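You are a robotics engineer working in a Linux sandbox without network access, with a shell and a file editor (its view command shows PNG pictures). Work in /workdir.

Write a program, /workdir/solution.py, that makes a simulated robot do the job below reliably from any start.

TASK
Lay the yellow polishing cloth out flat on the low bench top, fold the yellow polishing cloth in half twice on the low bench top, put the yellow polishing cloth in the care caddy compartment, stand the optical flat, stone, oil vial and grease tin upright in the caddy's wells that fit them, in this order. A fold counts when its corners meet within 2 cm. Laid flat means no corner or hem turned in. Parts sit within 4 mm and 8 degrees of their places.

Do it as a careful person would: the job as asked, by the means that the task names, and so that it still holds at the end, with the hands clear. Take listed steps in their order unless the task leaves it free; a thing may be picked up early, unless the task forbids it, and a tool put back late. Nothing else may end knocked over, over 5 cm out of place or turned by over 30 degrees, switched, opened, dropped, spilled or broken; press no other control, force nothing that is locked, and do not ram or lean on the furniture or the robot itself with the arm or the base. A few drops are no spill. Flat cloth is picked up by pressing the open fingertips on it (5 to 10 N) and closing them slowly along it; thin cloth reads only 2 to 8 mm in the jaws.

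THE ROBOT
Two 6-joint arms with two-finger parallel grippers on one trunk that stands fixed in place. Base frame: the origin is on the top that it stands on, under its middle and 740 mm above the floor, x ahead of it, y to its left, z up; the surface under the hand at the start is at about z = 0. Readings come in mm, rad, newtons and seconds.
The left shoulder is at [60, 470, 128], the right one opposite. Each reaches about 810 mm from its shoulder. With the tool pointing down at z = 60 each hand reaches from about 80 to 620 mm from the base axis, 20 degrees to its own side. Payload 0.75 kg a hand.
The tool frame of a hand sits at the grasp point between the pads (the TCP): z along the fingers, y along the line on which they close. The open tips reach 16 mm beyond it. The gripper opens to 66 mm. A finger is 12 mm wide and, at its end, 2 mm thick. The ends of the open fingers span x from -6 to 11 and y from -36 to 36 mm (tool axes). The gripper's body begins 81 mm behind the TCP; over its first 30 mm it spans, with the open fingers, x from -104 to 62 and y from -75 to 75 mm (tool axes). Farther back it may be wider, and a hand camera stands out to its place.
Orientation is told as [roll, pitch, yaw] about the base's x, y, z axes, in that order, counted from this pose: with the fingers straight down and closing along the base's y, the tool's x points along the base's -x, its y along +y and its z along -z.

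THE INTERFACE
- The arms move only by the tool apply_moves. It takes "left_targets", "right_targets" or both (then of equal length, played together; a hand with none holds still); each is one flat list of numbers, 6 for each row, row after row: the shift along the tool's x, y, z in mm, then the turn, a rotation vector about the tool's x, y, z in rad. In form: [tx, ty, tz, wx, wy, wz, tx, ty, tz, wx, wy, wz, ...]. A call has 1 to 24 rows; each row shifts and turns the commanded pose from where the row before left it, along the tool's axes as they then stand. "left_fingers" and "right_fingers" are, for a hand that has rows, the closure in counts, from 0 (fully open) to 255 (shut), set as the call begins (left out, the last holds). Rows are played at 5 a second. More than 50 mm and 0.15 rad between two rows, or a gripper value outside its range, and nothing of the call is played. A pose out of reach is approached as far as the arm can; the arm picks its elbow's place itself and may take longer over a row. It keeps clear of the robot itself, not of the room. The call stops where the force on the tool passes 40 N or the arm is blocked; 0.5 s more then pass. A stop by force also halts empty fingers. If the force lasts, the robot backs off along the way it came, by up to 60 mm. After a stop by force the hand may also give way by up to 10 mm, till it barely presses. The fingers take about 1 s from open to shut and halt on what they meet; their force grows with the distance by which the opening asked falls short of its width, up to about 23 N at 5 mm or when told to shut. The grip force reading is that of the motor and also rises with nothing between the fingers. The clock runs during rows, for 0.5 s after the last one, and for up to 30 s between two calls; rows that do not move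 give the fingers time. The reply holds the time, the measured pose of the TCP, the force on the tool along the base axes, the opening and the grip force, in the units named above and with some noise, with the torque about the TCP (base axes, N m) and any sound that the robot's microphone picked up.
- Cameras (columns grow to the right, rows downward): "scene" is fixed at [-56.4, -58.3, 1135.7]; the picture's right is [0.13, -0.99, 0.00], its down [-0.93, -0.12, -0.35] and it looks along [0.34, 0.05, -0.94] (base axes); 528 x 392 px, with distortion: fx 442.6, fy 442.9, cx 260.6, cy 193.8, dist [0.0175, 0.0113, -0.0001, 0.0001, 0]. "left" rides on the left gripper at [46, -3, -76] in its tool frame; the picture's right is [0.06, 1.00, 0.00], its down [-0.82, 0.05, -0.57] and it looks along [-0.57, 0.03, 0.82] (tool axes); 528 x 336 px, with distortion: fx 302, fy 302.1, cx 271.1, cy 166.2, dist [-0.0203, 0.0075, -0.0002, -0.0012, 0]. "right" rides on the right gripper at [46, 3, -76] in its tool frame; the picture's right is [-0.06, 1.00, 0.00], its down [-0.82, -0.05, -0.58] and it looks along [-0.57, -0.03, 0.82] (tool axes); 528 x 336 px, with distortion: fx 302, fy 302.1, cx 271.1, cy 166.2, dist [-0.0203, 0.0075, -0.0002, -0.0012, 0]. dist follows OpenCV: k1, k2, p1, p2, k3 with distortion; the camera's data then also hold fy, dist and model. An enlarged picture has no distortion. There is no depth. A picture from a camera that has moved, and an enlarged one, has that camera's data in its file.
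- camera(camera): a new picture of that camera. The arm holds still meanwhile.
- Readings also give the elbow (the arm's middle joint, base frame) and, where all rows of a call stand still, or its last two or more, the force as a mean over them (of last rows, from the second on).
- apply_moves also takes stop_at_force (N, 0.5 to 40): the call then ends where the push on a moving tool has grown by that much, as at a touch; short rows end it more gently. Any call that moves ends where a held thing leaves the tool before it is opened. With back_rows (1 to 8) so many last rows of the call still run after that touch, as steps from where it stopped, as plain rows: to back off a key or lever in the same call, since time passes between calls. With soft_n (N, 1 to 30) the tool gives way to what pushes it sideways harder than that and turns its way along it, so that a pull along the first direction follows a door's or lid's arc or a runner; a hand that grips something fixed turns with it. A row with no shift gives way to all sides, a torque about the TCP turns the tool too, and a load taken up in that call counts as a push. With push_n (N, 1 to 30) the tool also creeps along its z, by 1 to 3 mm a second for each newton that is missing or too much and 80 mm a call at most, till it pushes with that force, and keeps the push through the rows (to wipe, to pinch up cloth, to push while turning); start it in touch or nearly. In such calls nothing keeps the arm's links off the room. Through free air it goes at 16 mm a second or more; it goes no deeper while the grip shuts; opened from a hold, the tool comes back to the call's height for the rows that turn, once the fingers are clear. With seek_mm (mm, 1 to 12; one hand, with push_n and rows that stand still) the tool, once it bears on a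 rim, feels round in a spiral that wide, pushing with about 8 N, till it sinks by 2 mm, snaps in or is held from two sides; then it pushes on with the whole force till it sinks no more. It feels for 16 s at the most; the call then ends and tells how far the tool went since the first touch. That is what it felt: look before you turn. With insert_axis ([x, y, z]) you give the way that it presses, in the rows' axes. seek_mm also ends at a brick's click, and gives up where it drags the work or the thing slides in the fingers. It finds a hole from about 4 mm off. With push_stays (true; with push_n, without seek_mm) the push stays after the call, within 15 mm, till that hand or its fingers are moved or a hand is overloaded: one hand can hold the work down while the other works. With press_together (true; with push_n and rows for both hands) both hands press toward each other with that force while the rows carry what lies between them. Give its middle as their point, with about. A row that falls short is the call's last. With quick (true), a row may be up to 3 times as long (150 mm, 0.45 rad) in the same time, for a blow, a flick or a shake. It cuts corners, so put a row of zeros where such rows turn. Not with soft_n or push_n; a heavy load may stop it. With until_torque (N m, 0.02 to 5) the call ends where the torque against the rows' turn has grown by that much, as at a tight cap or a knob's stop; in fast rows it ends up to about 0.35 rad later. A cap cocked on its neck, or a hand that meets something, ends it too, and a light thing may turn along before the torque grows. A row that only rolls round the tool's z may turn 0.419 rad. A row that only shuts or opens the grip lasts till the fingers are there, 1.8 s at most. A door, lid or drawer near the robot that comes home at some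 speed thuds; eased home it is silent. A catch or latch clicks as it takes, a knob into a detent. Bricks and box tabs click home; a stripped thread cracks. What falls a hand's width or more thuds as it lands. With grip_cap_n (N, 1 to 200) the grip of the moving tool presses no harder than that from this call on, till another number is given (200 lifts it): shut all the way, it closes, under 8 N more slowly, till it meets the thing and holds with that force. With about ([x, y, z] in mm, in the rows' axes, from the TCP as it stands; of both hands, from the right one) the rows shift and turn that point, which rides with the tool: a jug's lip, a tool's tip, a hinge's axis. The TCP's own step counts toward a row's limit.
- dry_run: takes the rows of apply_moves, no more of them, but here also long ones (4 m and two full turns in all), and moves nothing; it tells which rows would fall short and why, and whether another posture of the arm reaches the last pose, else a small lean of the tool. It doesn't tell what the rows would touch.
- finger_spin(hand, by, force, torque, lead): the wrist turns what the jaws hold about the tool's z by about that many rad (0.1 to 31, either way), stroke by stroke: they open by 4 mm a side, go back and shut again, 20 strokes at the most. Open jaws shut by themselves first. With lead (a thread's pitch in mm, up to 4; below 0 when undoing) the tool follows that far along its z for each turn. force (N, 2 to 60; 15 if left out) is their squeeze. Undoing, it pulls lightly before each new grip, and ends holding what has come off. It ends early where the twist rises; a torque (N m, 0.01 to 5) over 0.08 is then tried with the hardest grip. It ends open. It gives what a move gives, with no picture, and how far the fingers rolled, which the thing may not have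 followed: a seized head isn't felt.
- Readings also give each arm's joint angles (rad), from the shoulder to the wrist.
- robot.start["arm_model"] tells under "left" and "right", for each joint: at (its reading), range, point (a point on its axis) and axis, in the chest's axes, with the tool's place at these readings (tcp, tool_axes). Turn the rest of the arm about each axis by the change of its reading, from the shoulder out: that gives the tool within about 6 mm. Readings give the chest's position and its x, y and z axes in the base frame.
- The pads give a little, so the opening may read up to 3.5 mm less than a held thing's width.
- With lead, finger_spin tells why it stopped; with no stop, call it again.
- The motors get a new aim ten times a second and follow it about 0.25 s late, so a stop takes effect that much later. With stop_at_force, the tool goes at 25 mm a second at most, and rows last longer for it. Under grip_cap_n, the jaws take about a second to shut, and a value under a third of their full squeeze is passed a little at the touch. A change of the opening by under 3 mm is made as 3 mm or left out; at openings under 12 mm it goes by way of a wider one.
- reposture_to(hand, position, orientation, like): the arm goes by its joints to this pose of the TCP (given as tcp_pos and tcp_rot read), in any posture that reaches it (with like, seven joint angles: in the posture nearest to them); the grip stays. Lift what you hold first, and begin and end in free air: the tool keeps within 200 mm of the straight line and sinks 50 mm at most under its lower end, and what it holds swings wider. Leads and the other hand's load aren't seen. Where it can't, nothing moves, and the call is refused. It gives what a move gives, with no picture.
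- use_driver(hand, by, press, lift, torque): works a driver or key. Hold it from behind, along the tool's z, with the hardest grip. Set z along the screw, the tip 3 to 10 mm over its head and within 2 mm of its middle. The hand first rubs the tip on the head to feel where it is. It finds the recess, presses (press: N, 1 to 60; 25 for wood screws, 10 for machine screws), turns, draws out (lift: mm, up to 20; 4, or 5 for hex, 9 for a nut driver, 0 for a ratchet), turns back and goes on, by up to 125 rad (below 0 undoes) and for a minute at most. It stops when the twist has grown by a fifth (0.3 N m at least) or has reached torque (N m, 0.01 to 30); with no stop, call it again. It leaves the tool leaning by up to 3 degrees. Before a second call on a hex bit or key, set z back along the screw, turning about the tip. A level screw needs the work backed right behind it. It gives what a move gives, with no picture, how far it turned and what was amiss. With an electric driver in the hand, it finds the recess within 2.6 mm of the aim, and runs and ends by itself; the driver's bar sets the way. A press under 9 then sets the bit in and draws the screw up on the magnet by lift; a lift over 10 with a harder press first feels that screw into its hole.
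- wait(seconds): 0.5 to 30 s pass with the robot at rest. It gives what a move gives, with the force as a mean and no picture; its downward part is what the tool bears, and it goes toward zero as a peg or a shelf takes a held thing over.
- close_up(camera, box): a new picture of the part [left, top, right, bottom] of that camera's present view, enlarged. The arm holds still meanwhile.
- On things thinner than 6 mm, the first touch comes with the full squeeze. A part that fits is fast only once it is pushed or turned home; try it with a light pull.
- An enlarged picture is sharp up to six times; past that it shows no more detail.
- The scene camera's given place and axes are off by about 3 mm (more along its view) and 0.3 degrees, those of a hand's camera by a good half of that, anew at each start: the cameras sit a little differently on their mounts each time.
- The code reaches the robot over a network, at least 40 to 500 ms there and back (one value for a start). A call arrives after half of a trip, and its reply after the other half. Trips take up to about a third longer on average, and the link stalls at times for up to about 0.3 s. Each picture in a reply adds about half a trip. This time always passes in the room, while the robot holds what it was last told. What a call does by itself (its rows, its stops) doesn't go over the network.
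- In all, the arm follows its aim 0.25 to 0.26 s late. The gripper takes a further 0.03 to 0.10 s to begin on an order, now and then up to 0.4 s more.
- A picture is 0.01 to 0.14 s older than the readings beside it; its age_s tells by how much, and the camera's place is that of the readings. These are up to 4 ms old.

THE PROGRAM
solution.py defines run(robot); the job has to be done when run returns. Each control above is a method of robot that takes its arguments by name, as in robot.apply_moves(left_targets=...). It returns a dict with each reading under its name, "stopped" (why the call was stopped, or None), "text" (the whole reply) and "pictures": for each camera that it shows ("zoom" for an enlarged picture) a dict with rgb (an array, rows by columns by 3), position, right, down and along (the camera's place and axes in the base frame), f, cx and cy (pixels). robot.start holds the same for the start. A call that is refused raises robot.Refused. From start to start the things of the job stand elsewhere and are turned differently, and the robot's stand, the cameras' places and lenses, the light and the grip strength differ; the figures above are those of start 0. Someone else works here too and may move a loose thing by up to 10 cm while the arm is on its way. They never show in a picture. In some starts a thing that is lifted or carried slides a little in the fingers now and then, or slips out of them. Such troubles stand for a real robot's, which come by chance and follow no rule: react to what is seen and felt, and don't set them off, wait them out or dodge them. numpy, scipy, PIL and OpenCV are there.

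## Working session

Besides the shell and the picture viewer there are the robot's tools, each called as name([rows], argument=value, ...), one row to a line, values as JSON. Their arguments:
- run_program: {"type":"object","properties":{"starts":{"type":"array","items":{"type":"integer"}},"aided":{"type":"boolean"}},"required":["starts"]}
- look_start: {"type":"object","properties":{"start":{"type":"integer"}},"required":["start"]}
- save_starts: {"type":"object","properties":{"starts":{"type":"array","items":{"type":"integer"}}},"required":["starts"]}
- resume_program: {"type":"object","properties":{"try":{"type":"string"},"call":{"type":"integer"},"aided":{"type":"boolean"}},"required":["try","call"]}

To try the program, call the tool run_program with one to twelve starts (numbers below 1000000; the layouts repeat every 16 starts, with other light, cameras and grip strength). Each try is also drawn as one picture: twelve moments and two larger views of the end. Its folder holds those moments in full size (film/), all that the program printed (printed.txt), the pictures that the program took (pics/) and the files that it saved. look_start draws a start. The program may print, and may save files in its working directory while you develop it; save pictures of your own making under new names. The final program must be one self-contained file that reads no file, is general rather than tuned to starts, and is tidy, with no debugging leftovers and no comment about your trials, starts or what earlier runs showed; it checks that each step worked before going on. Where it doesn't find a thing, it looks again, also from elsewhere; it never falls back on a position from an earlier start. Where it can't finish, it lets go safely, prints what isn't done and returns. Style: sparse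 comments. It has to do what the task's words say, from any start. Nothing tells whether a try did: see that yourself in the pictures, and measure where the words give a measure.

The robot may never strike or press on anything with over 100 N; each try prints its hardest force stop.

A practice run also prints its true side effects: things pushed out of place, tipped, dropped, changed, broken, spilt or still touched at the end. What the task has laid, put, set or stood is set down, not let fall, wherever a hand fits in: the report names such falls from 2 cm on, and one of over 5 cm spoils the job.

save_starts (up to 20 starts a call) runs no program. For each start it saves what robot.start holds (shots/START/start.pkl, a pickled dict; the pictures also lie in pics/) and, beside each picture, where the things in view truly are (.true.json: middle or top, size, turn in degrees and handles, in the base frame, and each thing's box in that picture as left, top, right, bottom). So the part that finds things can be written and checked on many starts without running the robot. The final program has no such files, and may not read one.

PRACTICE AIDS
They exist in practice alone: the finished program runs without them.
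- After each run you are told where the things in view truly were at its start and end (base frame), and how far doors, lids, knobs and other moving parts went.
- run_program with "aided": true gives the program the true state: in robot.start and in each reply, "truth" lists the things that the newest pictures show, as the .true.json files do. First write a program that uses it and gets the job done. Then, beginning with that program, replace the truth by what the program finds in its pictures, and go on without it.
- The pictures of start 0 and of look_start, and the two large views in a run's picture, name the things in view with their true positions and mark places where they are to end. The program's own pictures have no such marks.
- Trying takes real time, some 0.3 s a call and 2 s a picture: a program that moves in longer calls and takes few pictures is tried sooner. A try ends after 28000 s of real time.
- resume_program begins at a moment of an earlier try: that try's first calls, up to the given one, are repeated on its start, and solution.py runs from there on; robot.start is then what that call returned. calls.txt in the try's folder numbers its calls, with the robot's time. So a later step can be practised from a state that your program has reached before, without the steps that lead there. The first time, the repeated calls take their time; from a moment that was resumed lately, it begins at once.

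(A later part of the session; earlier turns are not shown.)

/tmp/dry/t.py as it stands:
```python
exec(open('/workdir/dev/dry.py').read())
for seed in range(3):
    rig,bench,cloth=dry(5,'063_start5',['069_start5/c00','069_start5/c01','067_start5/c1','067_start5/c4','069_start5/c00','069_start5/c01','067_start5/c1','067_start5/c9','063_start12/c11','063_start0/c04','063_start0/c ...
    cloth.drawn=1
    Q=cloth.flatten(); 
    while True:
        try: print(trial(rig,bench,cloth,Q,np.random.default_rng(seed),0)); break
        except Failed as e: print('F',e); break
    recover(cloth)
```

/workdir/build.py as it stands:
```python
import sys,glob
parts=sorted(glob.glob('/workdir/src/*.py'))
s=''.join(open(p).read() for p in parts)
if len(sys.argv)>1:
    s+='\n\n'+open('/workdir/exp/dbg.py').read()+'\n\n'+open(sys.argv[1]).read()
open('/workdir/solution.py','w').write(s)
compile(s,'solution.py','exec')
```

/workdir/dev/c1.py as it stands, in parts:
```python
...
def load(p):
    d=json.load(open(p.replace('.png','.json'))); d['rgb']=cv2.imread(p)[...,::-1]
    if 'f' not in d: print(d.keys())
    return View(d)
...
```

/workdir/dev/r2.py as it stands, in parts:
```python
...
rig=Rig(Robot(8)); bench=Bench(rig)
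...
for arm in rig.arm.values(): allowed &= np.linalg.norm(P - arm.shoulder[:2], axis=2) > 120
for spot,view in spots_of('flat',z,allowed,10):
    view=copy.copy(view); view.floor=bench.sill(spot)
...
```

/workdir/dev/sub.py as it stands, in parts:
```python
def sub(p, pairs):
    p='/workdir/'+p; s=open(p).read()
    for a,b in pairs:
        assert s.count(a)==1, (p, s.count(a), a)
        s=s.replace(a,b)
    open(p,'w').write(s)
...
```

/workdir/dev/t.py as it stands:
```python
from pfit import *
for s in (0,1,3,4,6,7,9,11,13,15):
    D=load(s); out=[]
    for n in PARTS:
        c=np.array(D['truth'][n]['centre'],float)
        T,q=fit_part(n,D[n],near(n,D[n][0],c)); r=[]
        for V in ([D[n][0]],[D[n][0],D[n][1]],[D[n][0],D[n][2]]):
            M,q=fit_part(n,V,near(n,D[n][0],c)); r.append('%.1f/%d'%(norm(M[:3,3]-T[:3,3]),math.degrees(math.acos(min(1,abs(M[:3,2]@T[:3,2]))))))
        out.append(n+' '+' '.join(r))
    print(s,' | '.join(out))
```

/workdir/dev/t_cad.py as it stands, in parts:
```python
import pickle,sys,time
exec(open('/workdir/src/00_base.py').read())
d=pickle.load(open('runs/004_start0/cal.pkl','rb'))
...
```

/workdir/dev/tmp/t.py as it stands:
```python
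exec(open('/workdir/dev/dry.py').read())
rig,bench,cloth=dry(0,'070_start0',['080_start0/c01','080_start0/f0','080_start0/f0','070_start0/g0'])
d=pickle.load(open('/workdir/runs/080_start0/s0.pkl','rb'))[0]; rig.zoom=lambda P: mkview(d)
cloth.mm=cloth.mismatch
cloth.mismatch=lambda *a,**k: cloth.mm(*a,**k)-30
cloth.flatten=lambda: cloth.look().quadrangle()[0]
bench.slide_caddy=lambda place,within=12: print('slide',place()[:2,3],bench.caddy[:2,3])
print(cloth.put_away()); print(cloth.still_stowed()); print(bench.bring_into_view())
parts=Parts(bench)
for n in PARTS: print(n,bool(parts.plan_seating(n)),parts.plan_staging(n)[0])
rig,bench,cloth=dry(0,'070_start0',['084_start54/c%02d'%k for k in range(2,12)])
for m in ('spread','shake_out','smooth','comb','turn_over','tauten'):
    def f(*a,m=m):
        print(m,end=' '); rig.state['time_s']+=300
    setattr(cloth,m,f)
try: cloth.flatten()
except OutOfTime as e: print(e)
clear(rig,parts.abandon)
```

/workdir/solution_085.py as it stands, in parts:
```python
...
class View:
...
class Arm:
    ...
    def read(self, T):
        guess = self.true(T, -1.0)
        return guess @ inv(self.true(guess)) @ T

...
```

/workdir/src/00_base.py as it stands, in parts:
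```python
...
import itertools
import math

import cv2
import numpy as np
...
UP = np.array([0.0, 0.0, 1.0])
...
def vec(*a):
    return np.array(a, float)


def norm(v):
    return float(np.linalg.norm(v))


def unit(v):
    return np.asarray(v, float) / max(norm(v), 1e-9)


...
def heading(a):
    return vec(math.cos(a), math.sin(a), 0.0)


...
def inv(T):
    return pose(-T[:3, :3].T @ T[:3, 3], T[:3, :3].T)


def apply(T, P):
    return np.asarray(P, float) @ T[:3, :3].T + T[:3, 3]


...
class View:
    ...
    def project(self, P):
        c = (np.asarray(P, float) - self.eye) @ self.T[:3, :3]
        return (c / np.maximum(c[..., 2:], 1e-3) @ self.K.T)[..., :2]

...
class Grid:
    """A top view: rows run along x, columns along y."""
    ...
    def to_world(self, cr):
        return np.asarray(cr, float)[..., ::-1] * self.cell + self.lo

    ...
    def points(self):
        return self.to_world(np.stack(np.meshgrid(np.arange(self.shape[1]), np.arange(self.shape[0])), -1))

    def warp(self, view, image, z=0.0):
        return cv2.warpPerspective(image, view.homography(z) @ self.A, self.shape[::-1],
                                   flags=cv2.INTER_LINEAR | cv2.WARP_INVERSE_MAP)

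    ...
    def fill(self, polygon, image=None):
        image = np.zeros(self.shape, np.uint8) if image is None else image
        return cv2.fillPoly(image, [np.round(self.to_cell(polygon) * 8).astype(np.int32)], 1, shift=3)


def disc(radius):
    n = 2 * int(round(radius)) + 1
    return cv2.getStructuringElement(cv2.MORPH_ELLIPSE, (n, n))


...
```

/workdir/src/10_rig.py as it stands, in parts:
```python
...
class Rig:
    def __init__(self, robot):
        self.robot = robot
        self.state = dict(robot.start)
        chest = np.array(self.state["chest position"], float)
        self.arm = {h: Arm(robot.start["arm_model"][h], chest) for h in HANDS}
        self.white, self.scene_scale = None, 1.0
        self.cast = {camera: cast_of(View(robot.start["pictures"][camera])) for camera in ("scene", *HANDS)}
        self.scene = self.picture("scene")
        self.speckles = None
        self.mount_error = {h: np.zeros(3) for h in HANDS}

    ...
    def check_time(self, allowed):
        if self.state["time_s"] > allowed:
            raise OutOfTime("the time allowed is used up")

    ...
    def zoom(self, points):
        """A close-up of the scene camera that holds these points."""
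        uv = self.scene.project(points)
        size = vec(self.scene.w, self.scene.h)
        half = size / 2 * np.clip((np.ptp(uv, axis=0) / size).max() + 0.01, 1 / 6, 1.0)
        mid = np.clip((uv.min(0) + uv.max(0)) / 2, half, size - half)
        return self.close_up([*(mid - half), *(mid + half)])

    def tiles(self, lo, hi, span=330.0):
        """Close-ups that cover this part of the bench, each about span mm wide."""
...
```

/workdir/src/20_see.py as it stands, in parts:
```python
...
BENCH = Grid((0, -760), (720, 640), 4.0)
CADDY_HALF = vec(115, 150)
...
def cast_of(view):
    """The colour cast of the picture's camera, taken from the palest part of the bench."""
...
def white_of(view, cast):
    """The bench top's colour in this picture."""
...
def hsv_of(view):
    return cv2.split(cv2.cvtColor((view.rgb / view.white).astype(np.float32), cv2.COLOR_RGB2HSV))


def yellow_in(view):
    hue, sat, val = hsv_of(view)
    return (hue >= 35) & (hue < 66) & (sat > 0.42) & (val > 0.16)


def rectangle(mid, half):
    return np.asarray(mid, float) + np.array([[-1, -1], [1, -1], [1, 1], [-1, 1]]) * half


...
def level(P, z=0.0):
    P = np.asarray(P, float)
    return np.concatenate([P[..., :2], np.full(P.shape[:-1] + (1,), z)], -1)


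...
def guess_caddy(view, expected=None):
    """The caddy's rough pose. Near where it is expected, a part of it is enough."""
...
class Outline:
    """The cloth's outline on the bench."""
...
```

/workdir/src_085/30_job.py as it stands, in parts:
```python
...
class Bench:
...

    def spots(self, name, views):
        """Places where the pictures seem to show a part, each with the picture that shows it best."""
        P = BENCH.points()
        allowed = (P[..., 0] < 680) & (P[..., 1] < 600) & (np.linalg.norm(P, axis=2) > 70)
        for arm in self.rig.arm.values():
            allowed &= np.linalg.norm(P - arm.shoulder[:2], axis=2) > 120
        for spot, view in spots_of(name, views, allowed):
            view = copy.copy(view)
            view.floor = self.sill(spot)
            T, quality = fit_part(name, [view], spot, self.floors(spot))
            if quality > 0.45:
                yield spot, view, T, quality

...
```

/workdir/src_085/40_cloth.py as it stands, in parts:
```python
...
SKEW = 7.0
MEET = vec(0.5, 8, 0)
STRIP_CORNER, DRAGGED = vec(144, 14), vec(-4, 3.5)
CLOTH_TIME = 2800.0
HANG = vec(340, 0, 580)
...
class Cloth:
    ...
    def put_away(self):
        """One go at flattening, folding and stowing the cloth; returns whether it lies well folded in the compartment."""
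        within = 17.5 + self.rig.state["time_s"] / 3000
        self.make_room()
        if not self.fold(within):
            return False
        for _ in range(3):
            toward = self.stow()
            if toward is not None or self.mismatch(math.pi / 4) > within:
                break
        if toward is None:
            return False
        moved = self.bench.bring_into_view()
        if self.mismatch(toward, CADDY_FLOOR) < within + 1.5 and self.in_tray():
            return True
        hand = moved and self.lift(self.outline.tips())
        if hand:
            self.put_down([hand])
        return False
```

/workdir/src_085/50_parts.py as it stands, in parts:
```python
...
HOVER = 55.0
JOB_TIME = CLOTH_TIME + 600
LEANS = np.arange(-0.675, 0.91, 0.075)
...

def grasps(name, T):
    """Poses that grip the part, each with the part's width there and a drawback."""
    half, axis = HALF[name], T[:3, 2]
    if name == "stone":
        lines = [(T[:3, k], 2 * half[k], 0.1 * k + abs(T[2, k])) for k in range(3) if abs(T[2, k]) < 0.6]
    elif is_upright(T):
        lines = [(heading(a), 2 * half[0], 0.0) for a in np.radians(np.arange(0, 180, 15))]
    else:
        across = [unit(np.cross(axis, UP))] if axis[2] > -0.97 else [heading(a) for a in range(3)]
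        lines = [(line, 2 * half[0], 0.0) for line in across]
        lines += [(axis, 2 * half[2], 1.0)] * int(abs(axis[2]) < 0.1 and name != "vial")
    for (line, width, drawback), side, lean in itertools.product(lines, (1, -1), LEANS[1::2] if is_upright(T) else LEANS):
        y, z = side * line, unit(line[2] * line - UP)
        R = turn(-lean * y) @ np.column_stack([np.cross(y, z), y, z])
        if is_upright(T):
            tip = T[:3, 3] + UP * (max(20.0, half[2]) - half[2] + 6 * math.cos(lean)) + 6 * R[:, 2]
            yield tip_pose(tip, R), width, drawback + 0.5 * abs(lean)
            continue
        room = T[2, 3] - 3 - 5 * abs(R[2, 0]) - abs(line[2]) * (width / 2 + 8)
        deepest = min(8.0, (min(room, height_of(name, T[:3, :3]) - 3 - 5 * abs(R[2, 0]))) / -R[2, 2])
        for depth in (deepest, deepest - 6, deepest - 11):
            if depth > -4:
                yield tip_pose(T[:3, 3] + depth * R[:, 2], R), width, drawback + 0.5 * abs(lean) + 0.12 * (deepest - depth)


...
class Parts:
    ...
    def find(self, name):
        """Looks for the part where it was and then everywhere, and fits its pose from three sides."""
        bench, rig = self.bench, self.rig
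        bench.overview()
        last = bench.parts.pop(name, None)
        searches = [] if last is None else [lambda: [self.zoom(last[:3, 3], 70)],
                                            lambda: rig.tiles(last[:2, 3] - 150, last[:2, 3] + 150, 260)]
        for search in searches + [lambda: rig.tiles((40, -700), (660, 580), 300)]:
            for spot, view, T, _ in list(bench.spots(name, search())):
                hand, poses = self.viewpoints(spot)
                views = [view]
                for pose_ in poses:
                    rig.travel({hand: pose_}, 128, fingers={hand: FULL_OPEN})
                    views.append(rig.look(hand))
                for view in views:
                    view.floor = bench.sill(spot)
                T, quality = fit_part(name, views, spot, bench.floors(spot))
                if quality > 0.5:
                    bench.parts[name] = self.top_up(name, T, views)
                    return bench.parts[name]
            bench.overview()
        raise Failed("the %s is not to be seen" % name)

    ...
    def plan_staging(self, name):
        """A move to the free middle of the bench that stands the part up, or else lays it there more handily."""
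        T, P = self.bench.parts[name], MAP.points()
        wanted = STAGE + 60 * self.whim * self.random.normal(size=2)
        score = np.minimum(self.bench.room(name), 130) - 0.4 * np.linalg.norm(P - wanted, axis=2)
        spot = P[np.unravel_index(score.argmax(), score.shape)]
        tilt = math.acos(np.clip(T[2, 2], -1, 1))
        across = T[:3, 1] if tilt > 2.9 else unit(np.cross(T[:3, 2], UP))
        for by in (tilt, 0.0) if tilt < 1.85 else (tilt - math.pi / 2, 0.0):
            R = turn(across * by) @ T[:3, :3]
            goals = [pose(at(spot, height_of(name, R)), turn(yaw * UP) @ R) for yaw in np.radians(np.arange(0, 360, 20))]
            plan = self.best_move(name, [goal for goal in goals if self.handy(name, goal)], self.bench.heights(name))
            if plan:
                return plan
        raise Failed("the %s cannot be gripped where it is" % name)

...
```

View /workdir/dev/m.png

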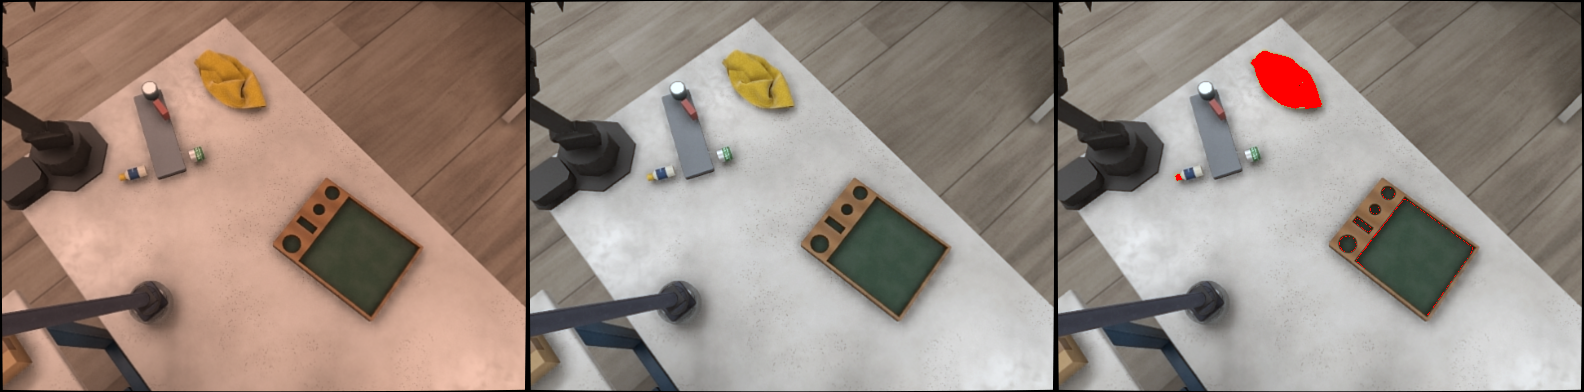

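```bash
cd /workdir/dev; cat > ed.py <<'E'
from sub import *
sub('src/00_base.py',[('import math\n','import math\nimport time\n')])
sub('src/10_rig.py',[('''        if self.state["time_s"] > allowed:
''','''        if max(self.state["time_s"], time.monotonic() - self.begun) > allowed:
'''),('''        self.robot = robot
        self.state''','''        self.robot, self.begun = robot, time.monotonic()
        self.state''')])
sub('src/40_cloth.py',[('MEET = vec(0.5, 8, 0)','MEET = vec(-5, 8.5, 0)'),('CLOTH_TIME = 2800.0','MISMATCH = 19.5\nCLOTH_TIME = 4950.0'),
('within = 17.5 + self.rig.state["time_s"] / 3000','within = min(MISMATCH - 1 + self.rig.state["time_s"] / 3000, MISMATCH)'),
('< within + 1.5 and','< MISMATCH and')])
sub('src/30_job.py',[('''    def spots(self, name, views):
        """Places where the pictures seem to show a part, each with the picture that shows it best."""
        P = BENCH.points()
        allowed = (P[..., 0] < 680) & (P[..., 1] < 600) & (np.linalg.norm(P, axis=2) > 70)
''','''    def on_caddy(self, P):
        return (abs(apply(inv(self.caddy), level(P))[..., :2]) < CADDY_HALF + 10).all(-1)

    def spots(self, name, views, on_caddy=False):
        """Places on or off the caddy where the pictures seem to show a part, each with the picture that shows it best."""
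        P = BENCH.points()
        allowed = (P[..., 0] < 680) & (P[..., 1] < 600) & (np.linalg.norm(P, axis=2) > 70) & (self.on_caddy(P) == on_caddy)
''')])
sub('src/50_parts.py',[('JOB_TIME = CLOTH_TIME + 600','JOB_TIME = 1.15 * CLOTH_TIME'),
('''def grasps(name, T):''','''def tipping_axes(T):
    """The level lines about which a part that is not upright turns toward standing."""
    return [unit(np.cross(T[:3, 2], UP))] if T[2, 2] > -0.97 else [heading(a) for a in np.radians(np.arange(0, 360, 30))]


def grasps(name, T):'''),
('''        across = [unit(np.cross(axis, UP))] if axis[2] > -0.97 else [heading(a) for a in range(3)]
        lines = [(line, 2 * half[0], 0.0) for line in across]
''','''        lines = [(line, 2 * half[0], 0.0) for line in tipping_axes(T)]
'''),
('''        across = T[:3, 1] if tilt > 2.9 else unit(np.cross(T[:3, 2], UP))
        for by in (tilt, 0.0) if tilt < 1.85 else (tilt - math.pi / 2, 0.0):
''','''        for by, across in itertools.product((tilt if tilt < 1.85 else tilt - math.pi / 2, 0.0), tipping_axes(T)):
'''),
('''        searches = [] if last is None else [lambda: [self.zoom(last[:3, 3], 70)],
                                            lambda: rig.tiles(last[:2, 3] - 150, last[:2, 3] + 150, 260)]
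        for search in searches + [lambda: rig.tiles((40, -700), (660, 580), 300)]:
            for spot, view, T, _ in list(bench.spots(name, search())):
''','''        # The caddy's dark hollows resemble the flat, so it is searched last unless the part was there.
        searches = [(lambda: rig.tiles((40, -700), (660, 580), 300), False), (lambda: [self.zoom(bench.caddy[:3, 3], 180)], True)]
        if last is not None:
            searches[:0] = [(lambda: [self.zoom(last[:3, 3], 70)], bench.on_caddy(last[:3, 3])),
                            (lambda: rig.tiles(last[:2, 3] - 150, last[:2, 3] + 150, 260), False)]
        for search, on_caddy in searches:
            for spot, view, T, _ in list(bench.spots(name, search(), on_caddy)):
''')])
E
python3 ed.py; grep -n -A4 "^def apply\|^def unit" ../src/00_base.py; sed -i "s/for spot,view in spots_of('flat',z,allowed,10):/for spot,view in []:/" r2.py; time python3 r2.py 2>&1 | tail -22
cat > r4.py <<'E'
from c1 import *
def num(p): return int(p.split('/')[-1].split('_')[0])
for d in sorted(glob.glob('../runs/085_start*')+glob.glob('../runs/082_start4[12]')+glob.glob('../runs/084_start5[34]')):
    fs=sorted(glob.glob(d+'/pics/*.png'),key=num)
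    sc=load([p for p in fs if p.endswith('scene.png')][2]); W=white_of(sc,cast_of(load(d+'/pics/000_scene.png'))); sc.white=W
    z=load([p for p in fs if p.endswith('zoom.png')][0]); z.white=W
    h,s,v=hsv_of(sc); o=Outline(sc); P=o.grid.to_world(np.argwhere(cv2.erode(o.mask,disc(4)))[:,::-1]); uv=sc.project(level(P,2)).round().astype(int)
    hc=h[uv[:,1],uv[:,0]]; sat=s[uv[:,1],uv[:,0]]
    T=guess_caddy(sc); g=Grid((-40,-760),(740,640),1.0); m=g.fill(apply(T,level(rectangle((0,0),CADDY_HALF))))>0
    y=g.warp(z,yellow_in(z).astype(np.float32),20)>0.5; h2,s2,v2=hsv_of(z); hw=g.warp(z,h2,20)[m&y]
    print(d[-2:],W,'cloth hue',np.percentile(hc,[1,10,50,99]),'sat',np.percentile(sat,[1,50]),'caddy yellow mm2',(y&m).sum(),np.percentile(hw,[50,90]) if len(hw) else '', np.percentile(g.warp(z,v2,20)[m&y],[50,90]) if len(hw) else '',np.percentile(g.warp(z,s2,20)[m&y],[50,90]) if len(hw) else '')
E
python3 r4.py
```

```text
40:def unit(v):
41-    return np.asarray(v, float) / max(norm(v), 1e-9)
42-
43-
44-def at(p, z):
--
78:def apply(T, P):
79-    return np.asarray(P, float) @ T[:3, :3].T + T[:3, 3]
80-
81-
82-def shifted(T, d):
[ 409.91 -468.44    0.  ]
[248. 524.  25.] [244.22 547.42  16.  ] [0. 0. 1.] 0.8367244175502232
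left [-0. -0. -1.] [[  0.   0.   1.]
 [274.   0.  16.]]
left [-0.  0. -1.] [[  0.   0.   1.]
 [274.   0.  16.]]
left [ 0.   -0.62 -0.78] [[ -0.  -1.  -0.]
 [274.   0.  22.]]
right [ 0.    0.78 -0.62] [[ -0.   0.   1.]
 [274.   0.  16.]]
left
41 [229. 211. 192.] cloth hue [42.23 43.99 46.04 46.99] sat [0.51 0.67] caddy yellow mm2 539 [37.61 46.96] [0.28 0.36] [0.45 0.54]
42 [158. 184. 200.] cloth hue [42.24 44.16 45.99 47.13] sat [0.49 0.67] caddy yellow mm2 771 [36.84 40.19] [0.28 0.34] [0.48 0.54]
53 [224. 204. 187.] cloth hue [43.49 44.7  46.05 47.39] sat [0.55 0.67] caddy yellow mm2 517 [38.76 48.31] [0.28 0.38] [0.46 0.54]
54 [196. 202. 208.] cloth hue [43.49 44.73 46.02 47.15] sat [0.48 0.65] caddy yellow mm2 348 [39.21 48.25] [0.23 0.31] [0.47 0.61]
56 [190. 191. 185.] cloth hue [42.78 44.64 46.1  47.21] sat [0.54 0.67] caddy yellow mm2 514 [38.26 51.71] [0.27 0.38] [0.48 0.59]
57 [211. 196. 187.] cloth hue [42.17 43.78 45.76 46.88] sat [0.51 0.67] caddy yellow mm2 350 [37.56 50.28] [0.26 0.34] [0.46 0.53]
58 [189. 178. 167.] cloth hue [42.61 43.74 45.79 47.21] sat [0.5  0.68] caddy yellow mm2 463 [37.45 44.41] [0.29 0.35] [0.47 0.57]
59 [186. 182. 177.] cloth hue [40.81 43.38 45.65 47.32] sat [0.49 0.66] caddy yellow mm2 604 [36.19 42.34] [0.26 0.32] [0.53 0.59]
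60 [204. 204. 204.] cloth hue [42.75 44.32 45.82 47.41] sat [0.5  0.66] caddy yellow mm2 221 [38.65 48.4 ] [0.26 0.33] [0.44 0.5 ]
61 [178. 171. 164.] cloth hue [43.22 44.46 46.21 47.48] sat [0.55 0.69] caddy yellow mm2 567 [38.12 49.81] [0.26 0.35] [0.48 0.58]
62 [205. 198. 199.] cloth hue [42.83 44.53 45.99 47.46] sat [0.53 0.66] caddy yellow mm2 332 [36.28 39.53] [0.3  0.38] [0.5  0.56]
63 [201. 201. 201.] cloth hue [42.44 44.3  46.   47.01] sat [0.48 0.65] caddy yellow mm2 277 [37.68 45.18] [0.26 0.33] [0.46 0.54]
64 [215. 202. 193.] cloth hue [40.88 42.85 45.34 47.01] sat [0.47 0.64] caddy yellow mm2 323 [38.6 48.7] [0.27 0.33] [0.44 0.51]
65 [190. 176. 167.] cloth hue [41.91 43.81 46.18 47.73] sat [0.5  0.68] caddy yellow mm2 631 [37.71 44.11] [0.25 0.33] [0.52 0.62]
66 [198. 200. 196.] cloth hue [42.92 44.37 46.08 47.7 ] sat [0.48 0.68] caddy yellow mm2 704 [36.6  41.97] [0.28 0.35] [0.51 0.59]
67 [209. 167. 148.] cloth hue [40.8  44.36 46.2  47.42] sat [0.48 0.7 ] caddy yellow mm2 608 [38.4  47.29] [0.27 0.35] [0.47 0.55]
real	0m5.157s
user	0m5.124s
sys	0m0.135s
```

```bash
cd /workdir; cat > solution.py <<'E'
import time
def run(robot):
    a, t = time.monotonic(), time.time()
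    r = robot.wait(seconds=6)
    print(time.monotonic() - a, time.time() - t, time.strftime("%T"), r["time_s"], list(robot.start["pictures"]))
E
```

```text
(no output)
```

resume_program(try="085_start67", call=1, aided=true)

```text
start 67: the program ran to its end; ended at 7 s after 1 calls; force stops 0; side effects: none; picture: runs/086_start67/film.png
truly, at the start (base frame, mm): yellow polishing cloth middle [539.0, 371.0, 20.0], its own corners [[598.0, 403.0, 3.0], [514.0, 431.0, 1.0], [491.0, 429.0, 34.0], [562.0, 249.0, 1.0]], 24% lying open; low bench top top [280.0, -200.0, 0.0], turned 90.0 degrees; care caddy compartment top [461.0, -242.0, 5.0], turned 10.0 degrees; wooden care caddy middle [454.0, -208.0, 11.0], turned 10.0 degrees; round optical flat middle [344.0, 467.0, 34.0], turned 7.0 degrees; red deburring stone middle [331.0, 397.0, 35.0], turned 177.0 degrees; small oil vial middle [162.0, 305.0, 14.0], turned 67.0 degrees; small grease tin middle [323.0, 237.0, 18.0], turned -112.0 degrees; grey care kit board middle [288.0, 359.0, 9.0], turned 68.0 degrees
truly, at the end (base frame, mm): yellow polishing cloth middle [539.0, 371.0, 20.0], its own corners [[598.0, 403.0, 3.0], [514.0, 431.0, 1.0], [491.0, 429.0, 34.0], [562.0, 249.0, 1.0]], 24% lying open; low bench top top [280.0, -200.0, 0.0], turned 90.0 degrees; care caddy compartment top [461.0, -242.0, 5.0], turned 10.0 degrees; wooden care caddy middle [454.0, -208.0, 11.0], turned 10.0 degrees; round optical flat middle [344.0, 467.0, 34.0], turned 7.0 degrees; red deburring stone middle [331.0, 397.0, 35.0], turned 177.0 degrees; small oil vial middle [162.0, 305.0, 14.0], turned 67.0 degrees; small grease tin middle [323.0, 237.0, 18.0], turned -112.0 degrees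; grey care kit board middle [288.0, 359.0, 9.0], turned 68.0 degrees
2.6838360200054012 2.6838369369506836 21:26:04 6.9 ['scene']
```

```bash
cd /workdir; python3 build.py; python3 dev/unused.py; cd dev/tmp; time timeout 100 python3 t.py 2>&1 | tail; grep -n "pictures" ../dry.py | head -5
```

```text
unused globals []
unread attrs set()
long lines []
The cloth's corners lie about 19 mm apart on the bench.
The cloth's corners lie about 24 mm apart in the compartment.
True
True
False
flat False left
stone False left
vial False left
tin False left
spread spread spread spread shake_out spread spread spread shake_out spread spread spread shake_out spread spread spread shake_out the time allowed is used up
8:        s.start=pickle.load(open(f'/workdir/shots/{k}/start.pkl','rb')); s.st={k:v for k,v in s.start.items() if k!='pictures'}; s.st['text']=''; s.st['stopped']=None
27:    def camera(s,camera): return {**s.st,'pictures':s.start['pictures']}
real	0m10.085s
user	0m9.832s
sys	0m0.281s
```

```bash
cd /workdir; sed -i 's/^CLOTH_TIME = 4950.0/CLOTH_TIME = 5200.0/' src/40_cloth.py; python3 build.py; python3 dev/unused.py; diff solution_085.py solution.py; cp solution.py solution_087.py; cp -r src src_087; python3 - <<'E'
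import pickle
exec(open('/workdir/solution.py').read())
for k in range(16):
    s=pickle.load(open(f'/workdir/shots/{k}/start.pkl','rb'))
    c={n:cast_of(View(s['pictures'][n])) for n in ('scene','left','right')}
    print(k,*[white_of(View(s['pictures'][n]),c[n]).astype(int) for n in c])
E
```

```text
unused globals []
unread attrs set()
long lines []
3a4
> import time
188c189
<         top = grid.warp(view, rgb).astype(np.float32)
---
>         top = (grid.warp(view, rgb) * (view.white.mean() / view.white)).astype(np.float32)
299c300
<         self.robot = robot
---
>         self.robot, self.begun = robot, time.monotonic()
303a305
>         self.cast = {camera: cast_of(View(robot.start["pictures"][camera])) for camera in ("scene", *HANDS)}
317c319
<         if self.state["time_s"] > allowed:
---
>         if max(self.state["time_s"], time.monotonic() - self.begun) > allowed:
332c334
<         view.white = self.white if camera == "scene" and self.white is not None else white_of(view)
---
>         view.white = self.white if camera == "scene" and self.white is not None else white_of(view, self.cast[camera])
608,609c610
< def white_of(view):
<     """The bench top's colour in this picture."""
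---
> def bench_pixels(view):
611,612c612,627
<     top = top[top.min(1) > 40]
<     top = top[np.ptp(top, axis=1) < 0.3 * top.mean(1)]
---
>     return top[top.min(1) > 40]
> 
> 
> def cast_of(view):
>     """The colour cast of the picture's camera, taken from the palest part of the bench."""
>     top = bench_pixels(view)
>     if len(top) < 30:
>         return np.ones(3)
>     pale = top[top.min(1) >= np.percentile(top.min(1), 70)]
>     return np.median(pale / pale.mean(1, keepdims=True), axis=0)
> 
> 
> def white_of(view, cast):
>     """The bench top's colour in this picture."""
>     top = bench_pixels(view)
>     top = top[np.ptp(top / cast, axis=1) < 0.25 * top.mean(1)]
614c629
<         return np.full(3, 200.0)
---
>         return 200.0 * cast
1277,1278c1292,1296
<     def spots(self, name, views):
<         """Places where the pictures seem to show a part, each with the picture that shows it best."""
---
>     def on_caddy(self, P):
>         return (abs(apply(inv(self.caddy), level(P))[..., :2]) < CADDY_HALF + 10).all(-1)
> 
>     def spots(self, name, views, on_caddy=False):
>         """Places on or off the caddy where the pictures seem to show a part, each with the picture that shows it best."""
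1280c1298
<         allowed = (P[..., 0] < 680) & (P[..., 1] < 600) & (np.linalg.norm(P, axis=2) > 70)
---
>         allowed = (P[..., 0] < 680) & (P[..., 1] < 600) & (np.linalg.norm(P, axis=2) > 70) & (self.on_caddy(P) == on_caddy)
1390c1408
< MEET = vec(0.5, 8, 0)
---
> MEET = vec(-5, 8.5, 0)
1392c1410,1411
< CLOTH_TIME = 2800.0
---
> MISMATCH = 19.5
> CLOTH_TIME = 5200.0
1943c1962
<         within = 17.5 + self.rig.state["time_s"] / 3000
---
>         within = min(MISMATCH - 1 + self.rig.state["time_s"] / 3000, MISMATCH)
1954c1973
<         if self.mismatch(toward, CADDY_FLOOR) < within + 1.5 and self.in_tray():
---
>         if self.mismatch(toward, CADDY_FLOOR) < MISMATCH and self.in_tray():
1966c1985
< JOB_TIME = CLOTH_TIME + 600
---
> JOB_TIME = 1.15 * CLOTH_TIME
1977a1997,2001
> def tipping_axes(T):
>     """The level lines about which a part that is not upright turns toward standing."""
>     return [unit(np.cross(T[:3, 2], UP))] if T[2, 2] > -0.97 else [heading(a) for a in np.radians(np.arange(0, 360, 30))]
> 
> 
1986,1987c2010
<         across = [unit(np.cross(axis, UP))] if axis[2] > -0.97 else [heading(a) for a in range(3)]
<         lines = [(line, 2 * half[0], 0.0) for line in across]
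---
>         lines = [(line, 2 * half[0], 0.0) for line in tipping_axes(T)]
2043,2046c2066,2072
<         searches = [] if last is None else [lambda: [self.zoom(last[:3, 3], 70)],
<                                             lambda: rig.tiles(last[:2, 3] - 150, last[:2, 3] + 150, 260)]
<         for search in searches + [lambda: rig.tiles((40, -700), (660, 580), 300)]:
<             for spot, view, T, _ in list(bench.spots(name, search())):
---
>         # The caddy's dark hollows resemble the flat, so it is searched last unless the part was there.
>         searches = [(lambda: rig.tiles((40, -700), (660, 580), 300), False), (lambda: [self.zoom(bench.caddy[:3, 3], 180)], True)]
>         if last is not None:
>             searches[:0] = [(lambda: [self.zoom(last[:3, 3], 70)], bench.on_caddy(last[:3, 3])),
>                             (lambda: rig.tiles(last[:2, 3] - 150, last[:2, 3] + 150, 260), False)]
>         for search, on_caddy in searches:
>             for spot, view, T, _ in list(bench.spots(name, search(), on_caddy)):
2117,2118c2143
<         across = T[:3, 1] if tilt > 2.9 else unit(np.cross(T[:3, 2], UP))
<         for by in (tilt, 0.0) if tilt < 1.85 else (tilt - math.pi / 2, 0.0):
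---
>         for by, across in itertools.product((tilt if tilt < 1.85 else tilt - math.pi / 2, 0.0), tipping_axes(T)):
0 [189 191 197] [206 207 211] [213 213 212]
1 [195 190 180] [190 188 180] [187 201 201]
2 [183 187 186] [222 215 210] [201 204 208]
3 [197 182 167] [192 184 173] [161 157 149]
4 [191 198 203] [191 199 200] [193 193 190]
5 [175 178 176] [185 185 181] [168 164 158]
6 [199 191 190] [205 204 206] [196 193 202]
7 [182 173 163] [196 183 170] [198 194 188]
8 [183 176 173] [182 184 185] [202 195 191]
9 [160 160 156] [179 179 173] [183 186 184]
10 [213 212 207] [204 206 204] [188 186 177]
11 [189 184 181] [185 176 166] [199 197 194]
12 [173 173 171] [170 171 170] [190 188 186]
13 [182 198 204] [209 214 215] [229 227 222]
14 [180 182 177] [185 186 185] [189 191 193]
15 [181 180 178] [185 193 193] [190 184 177]
```

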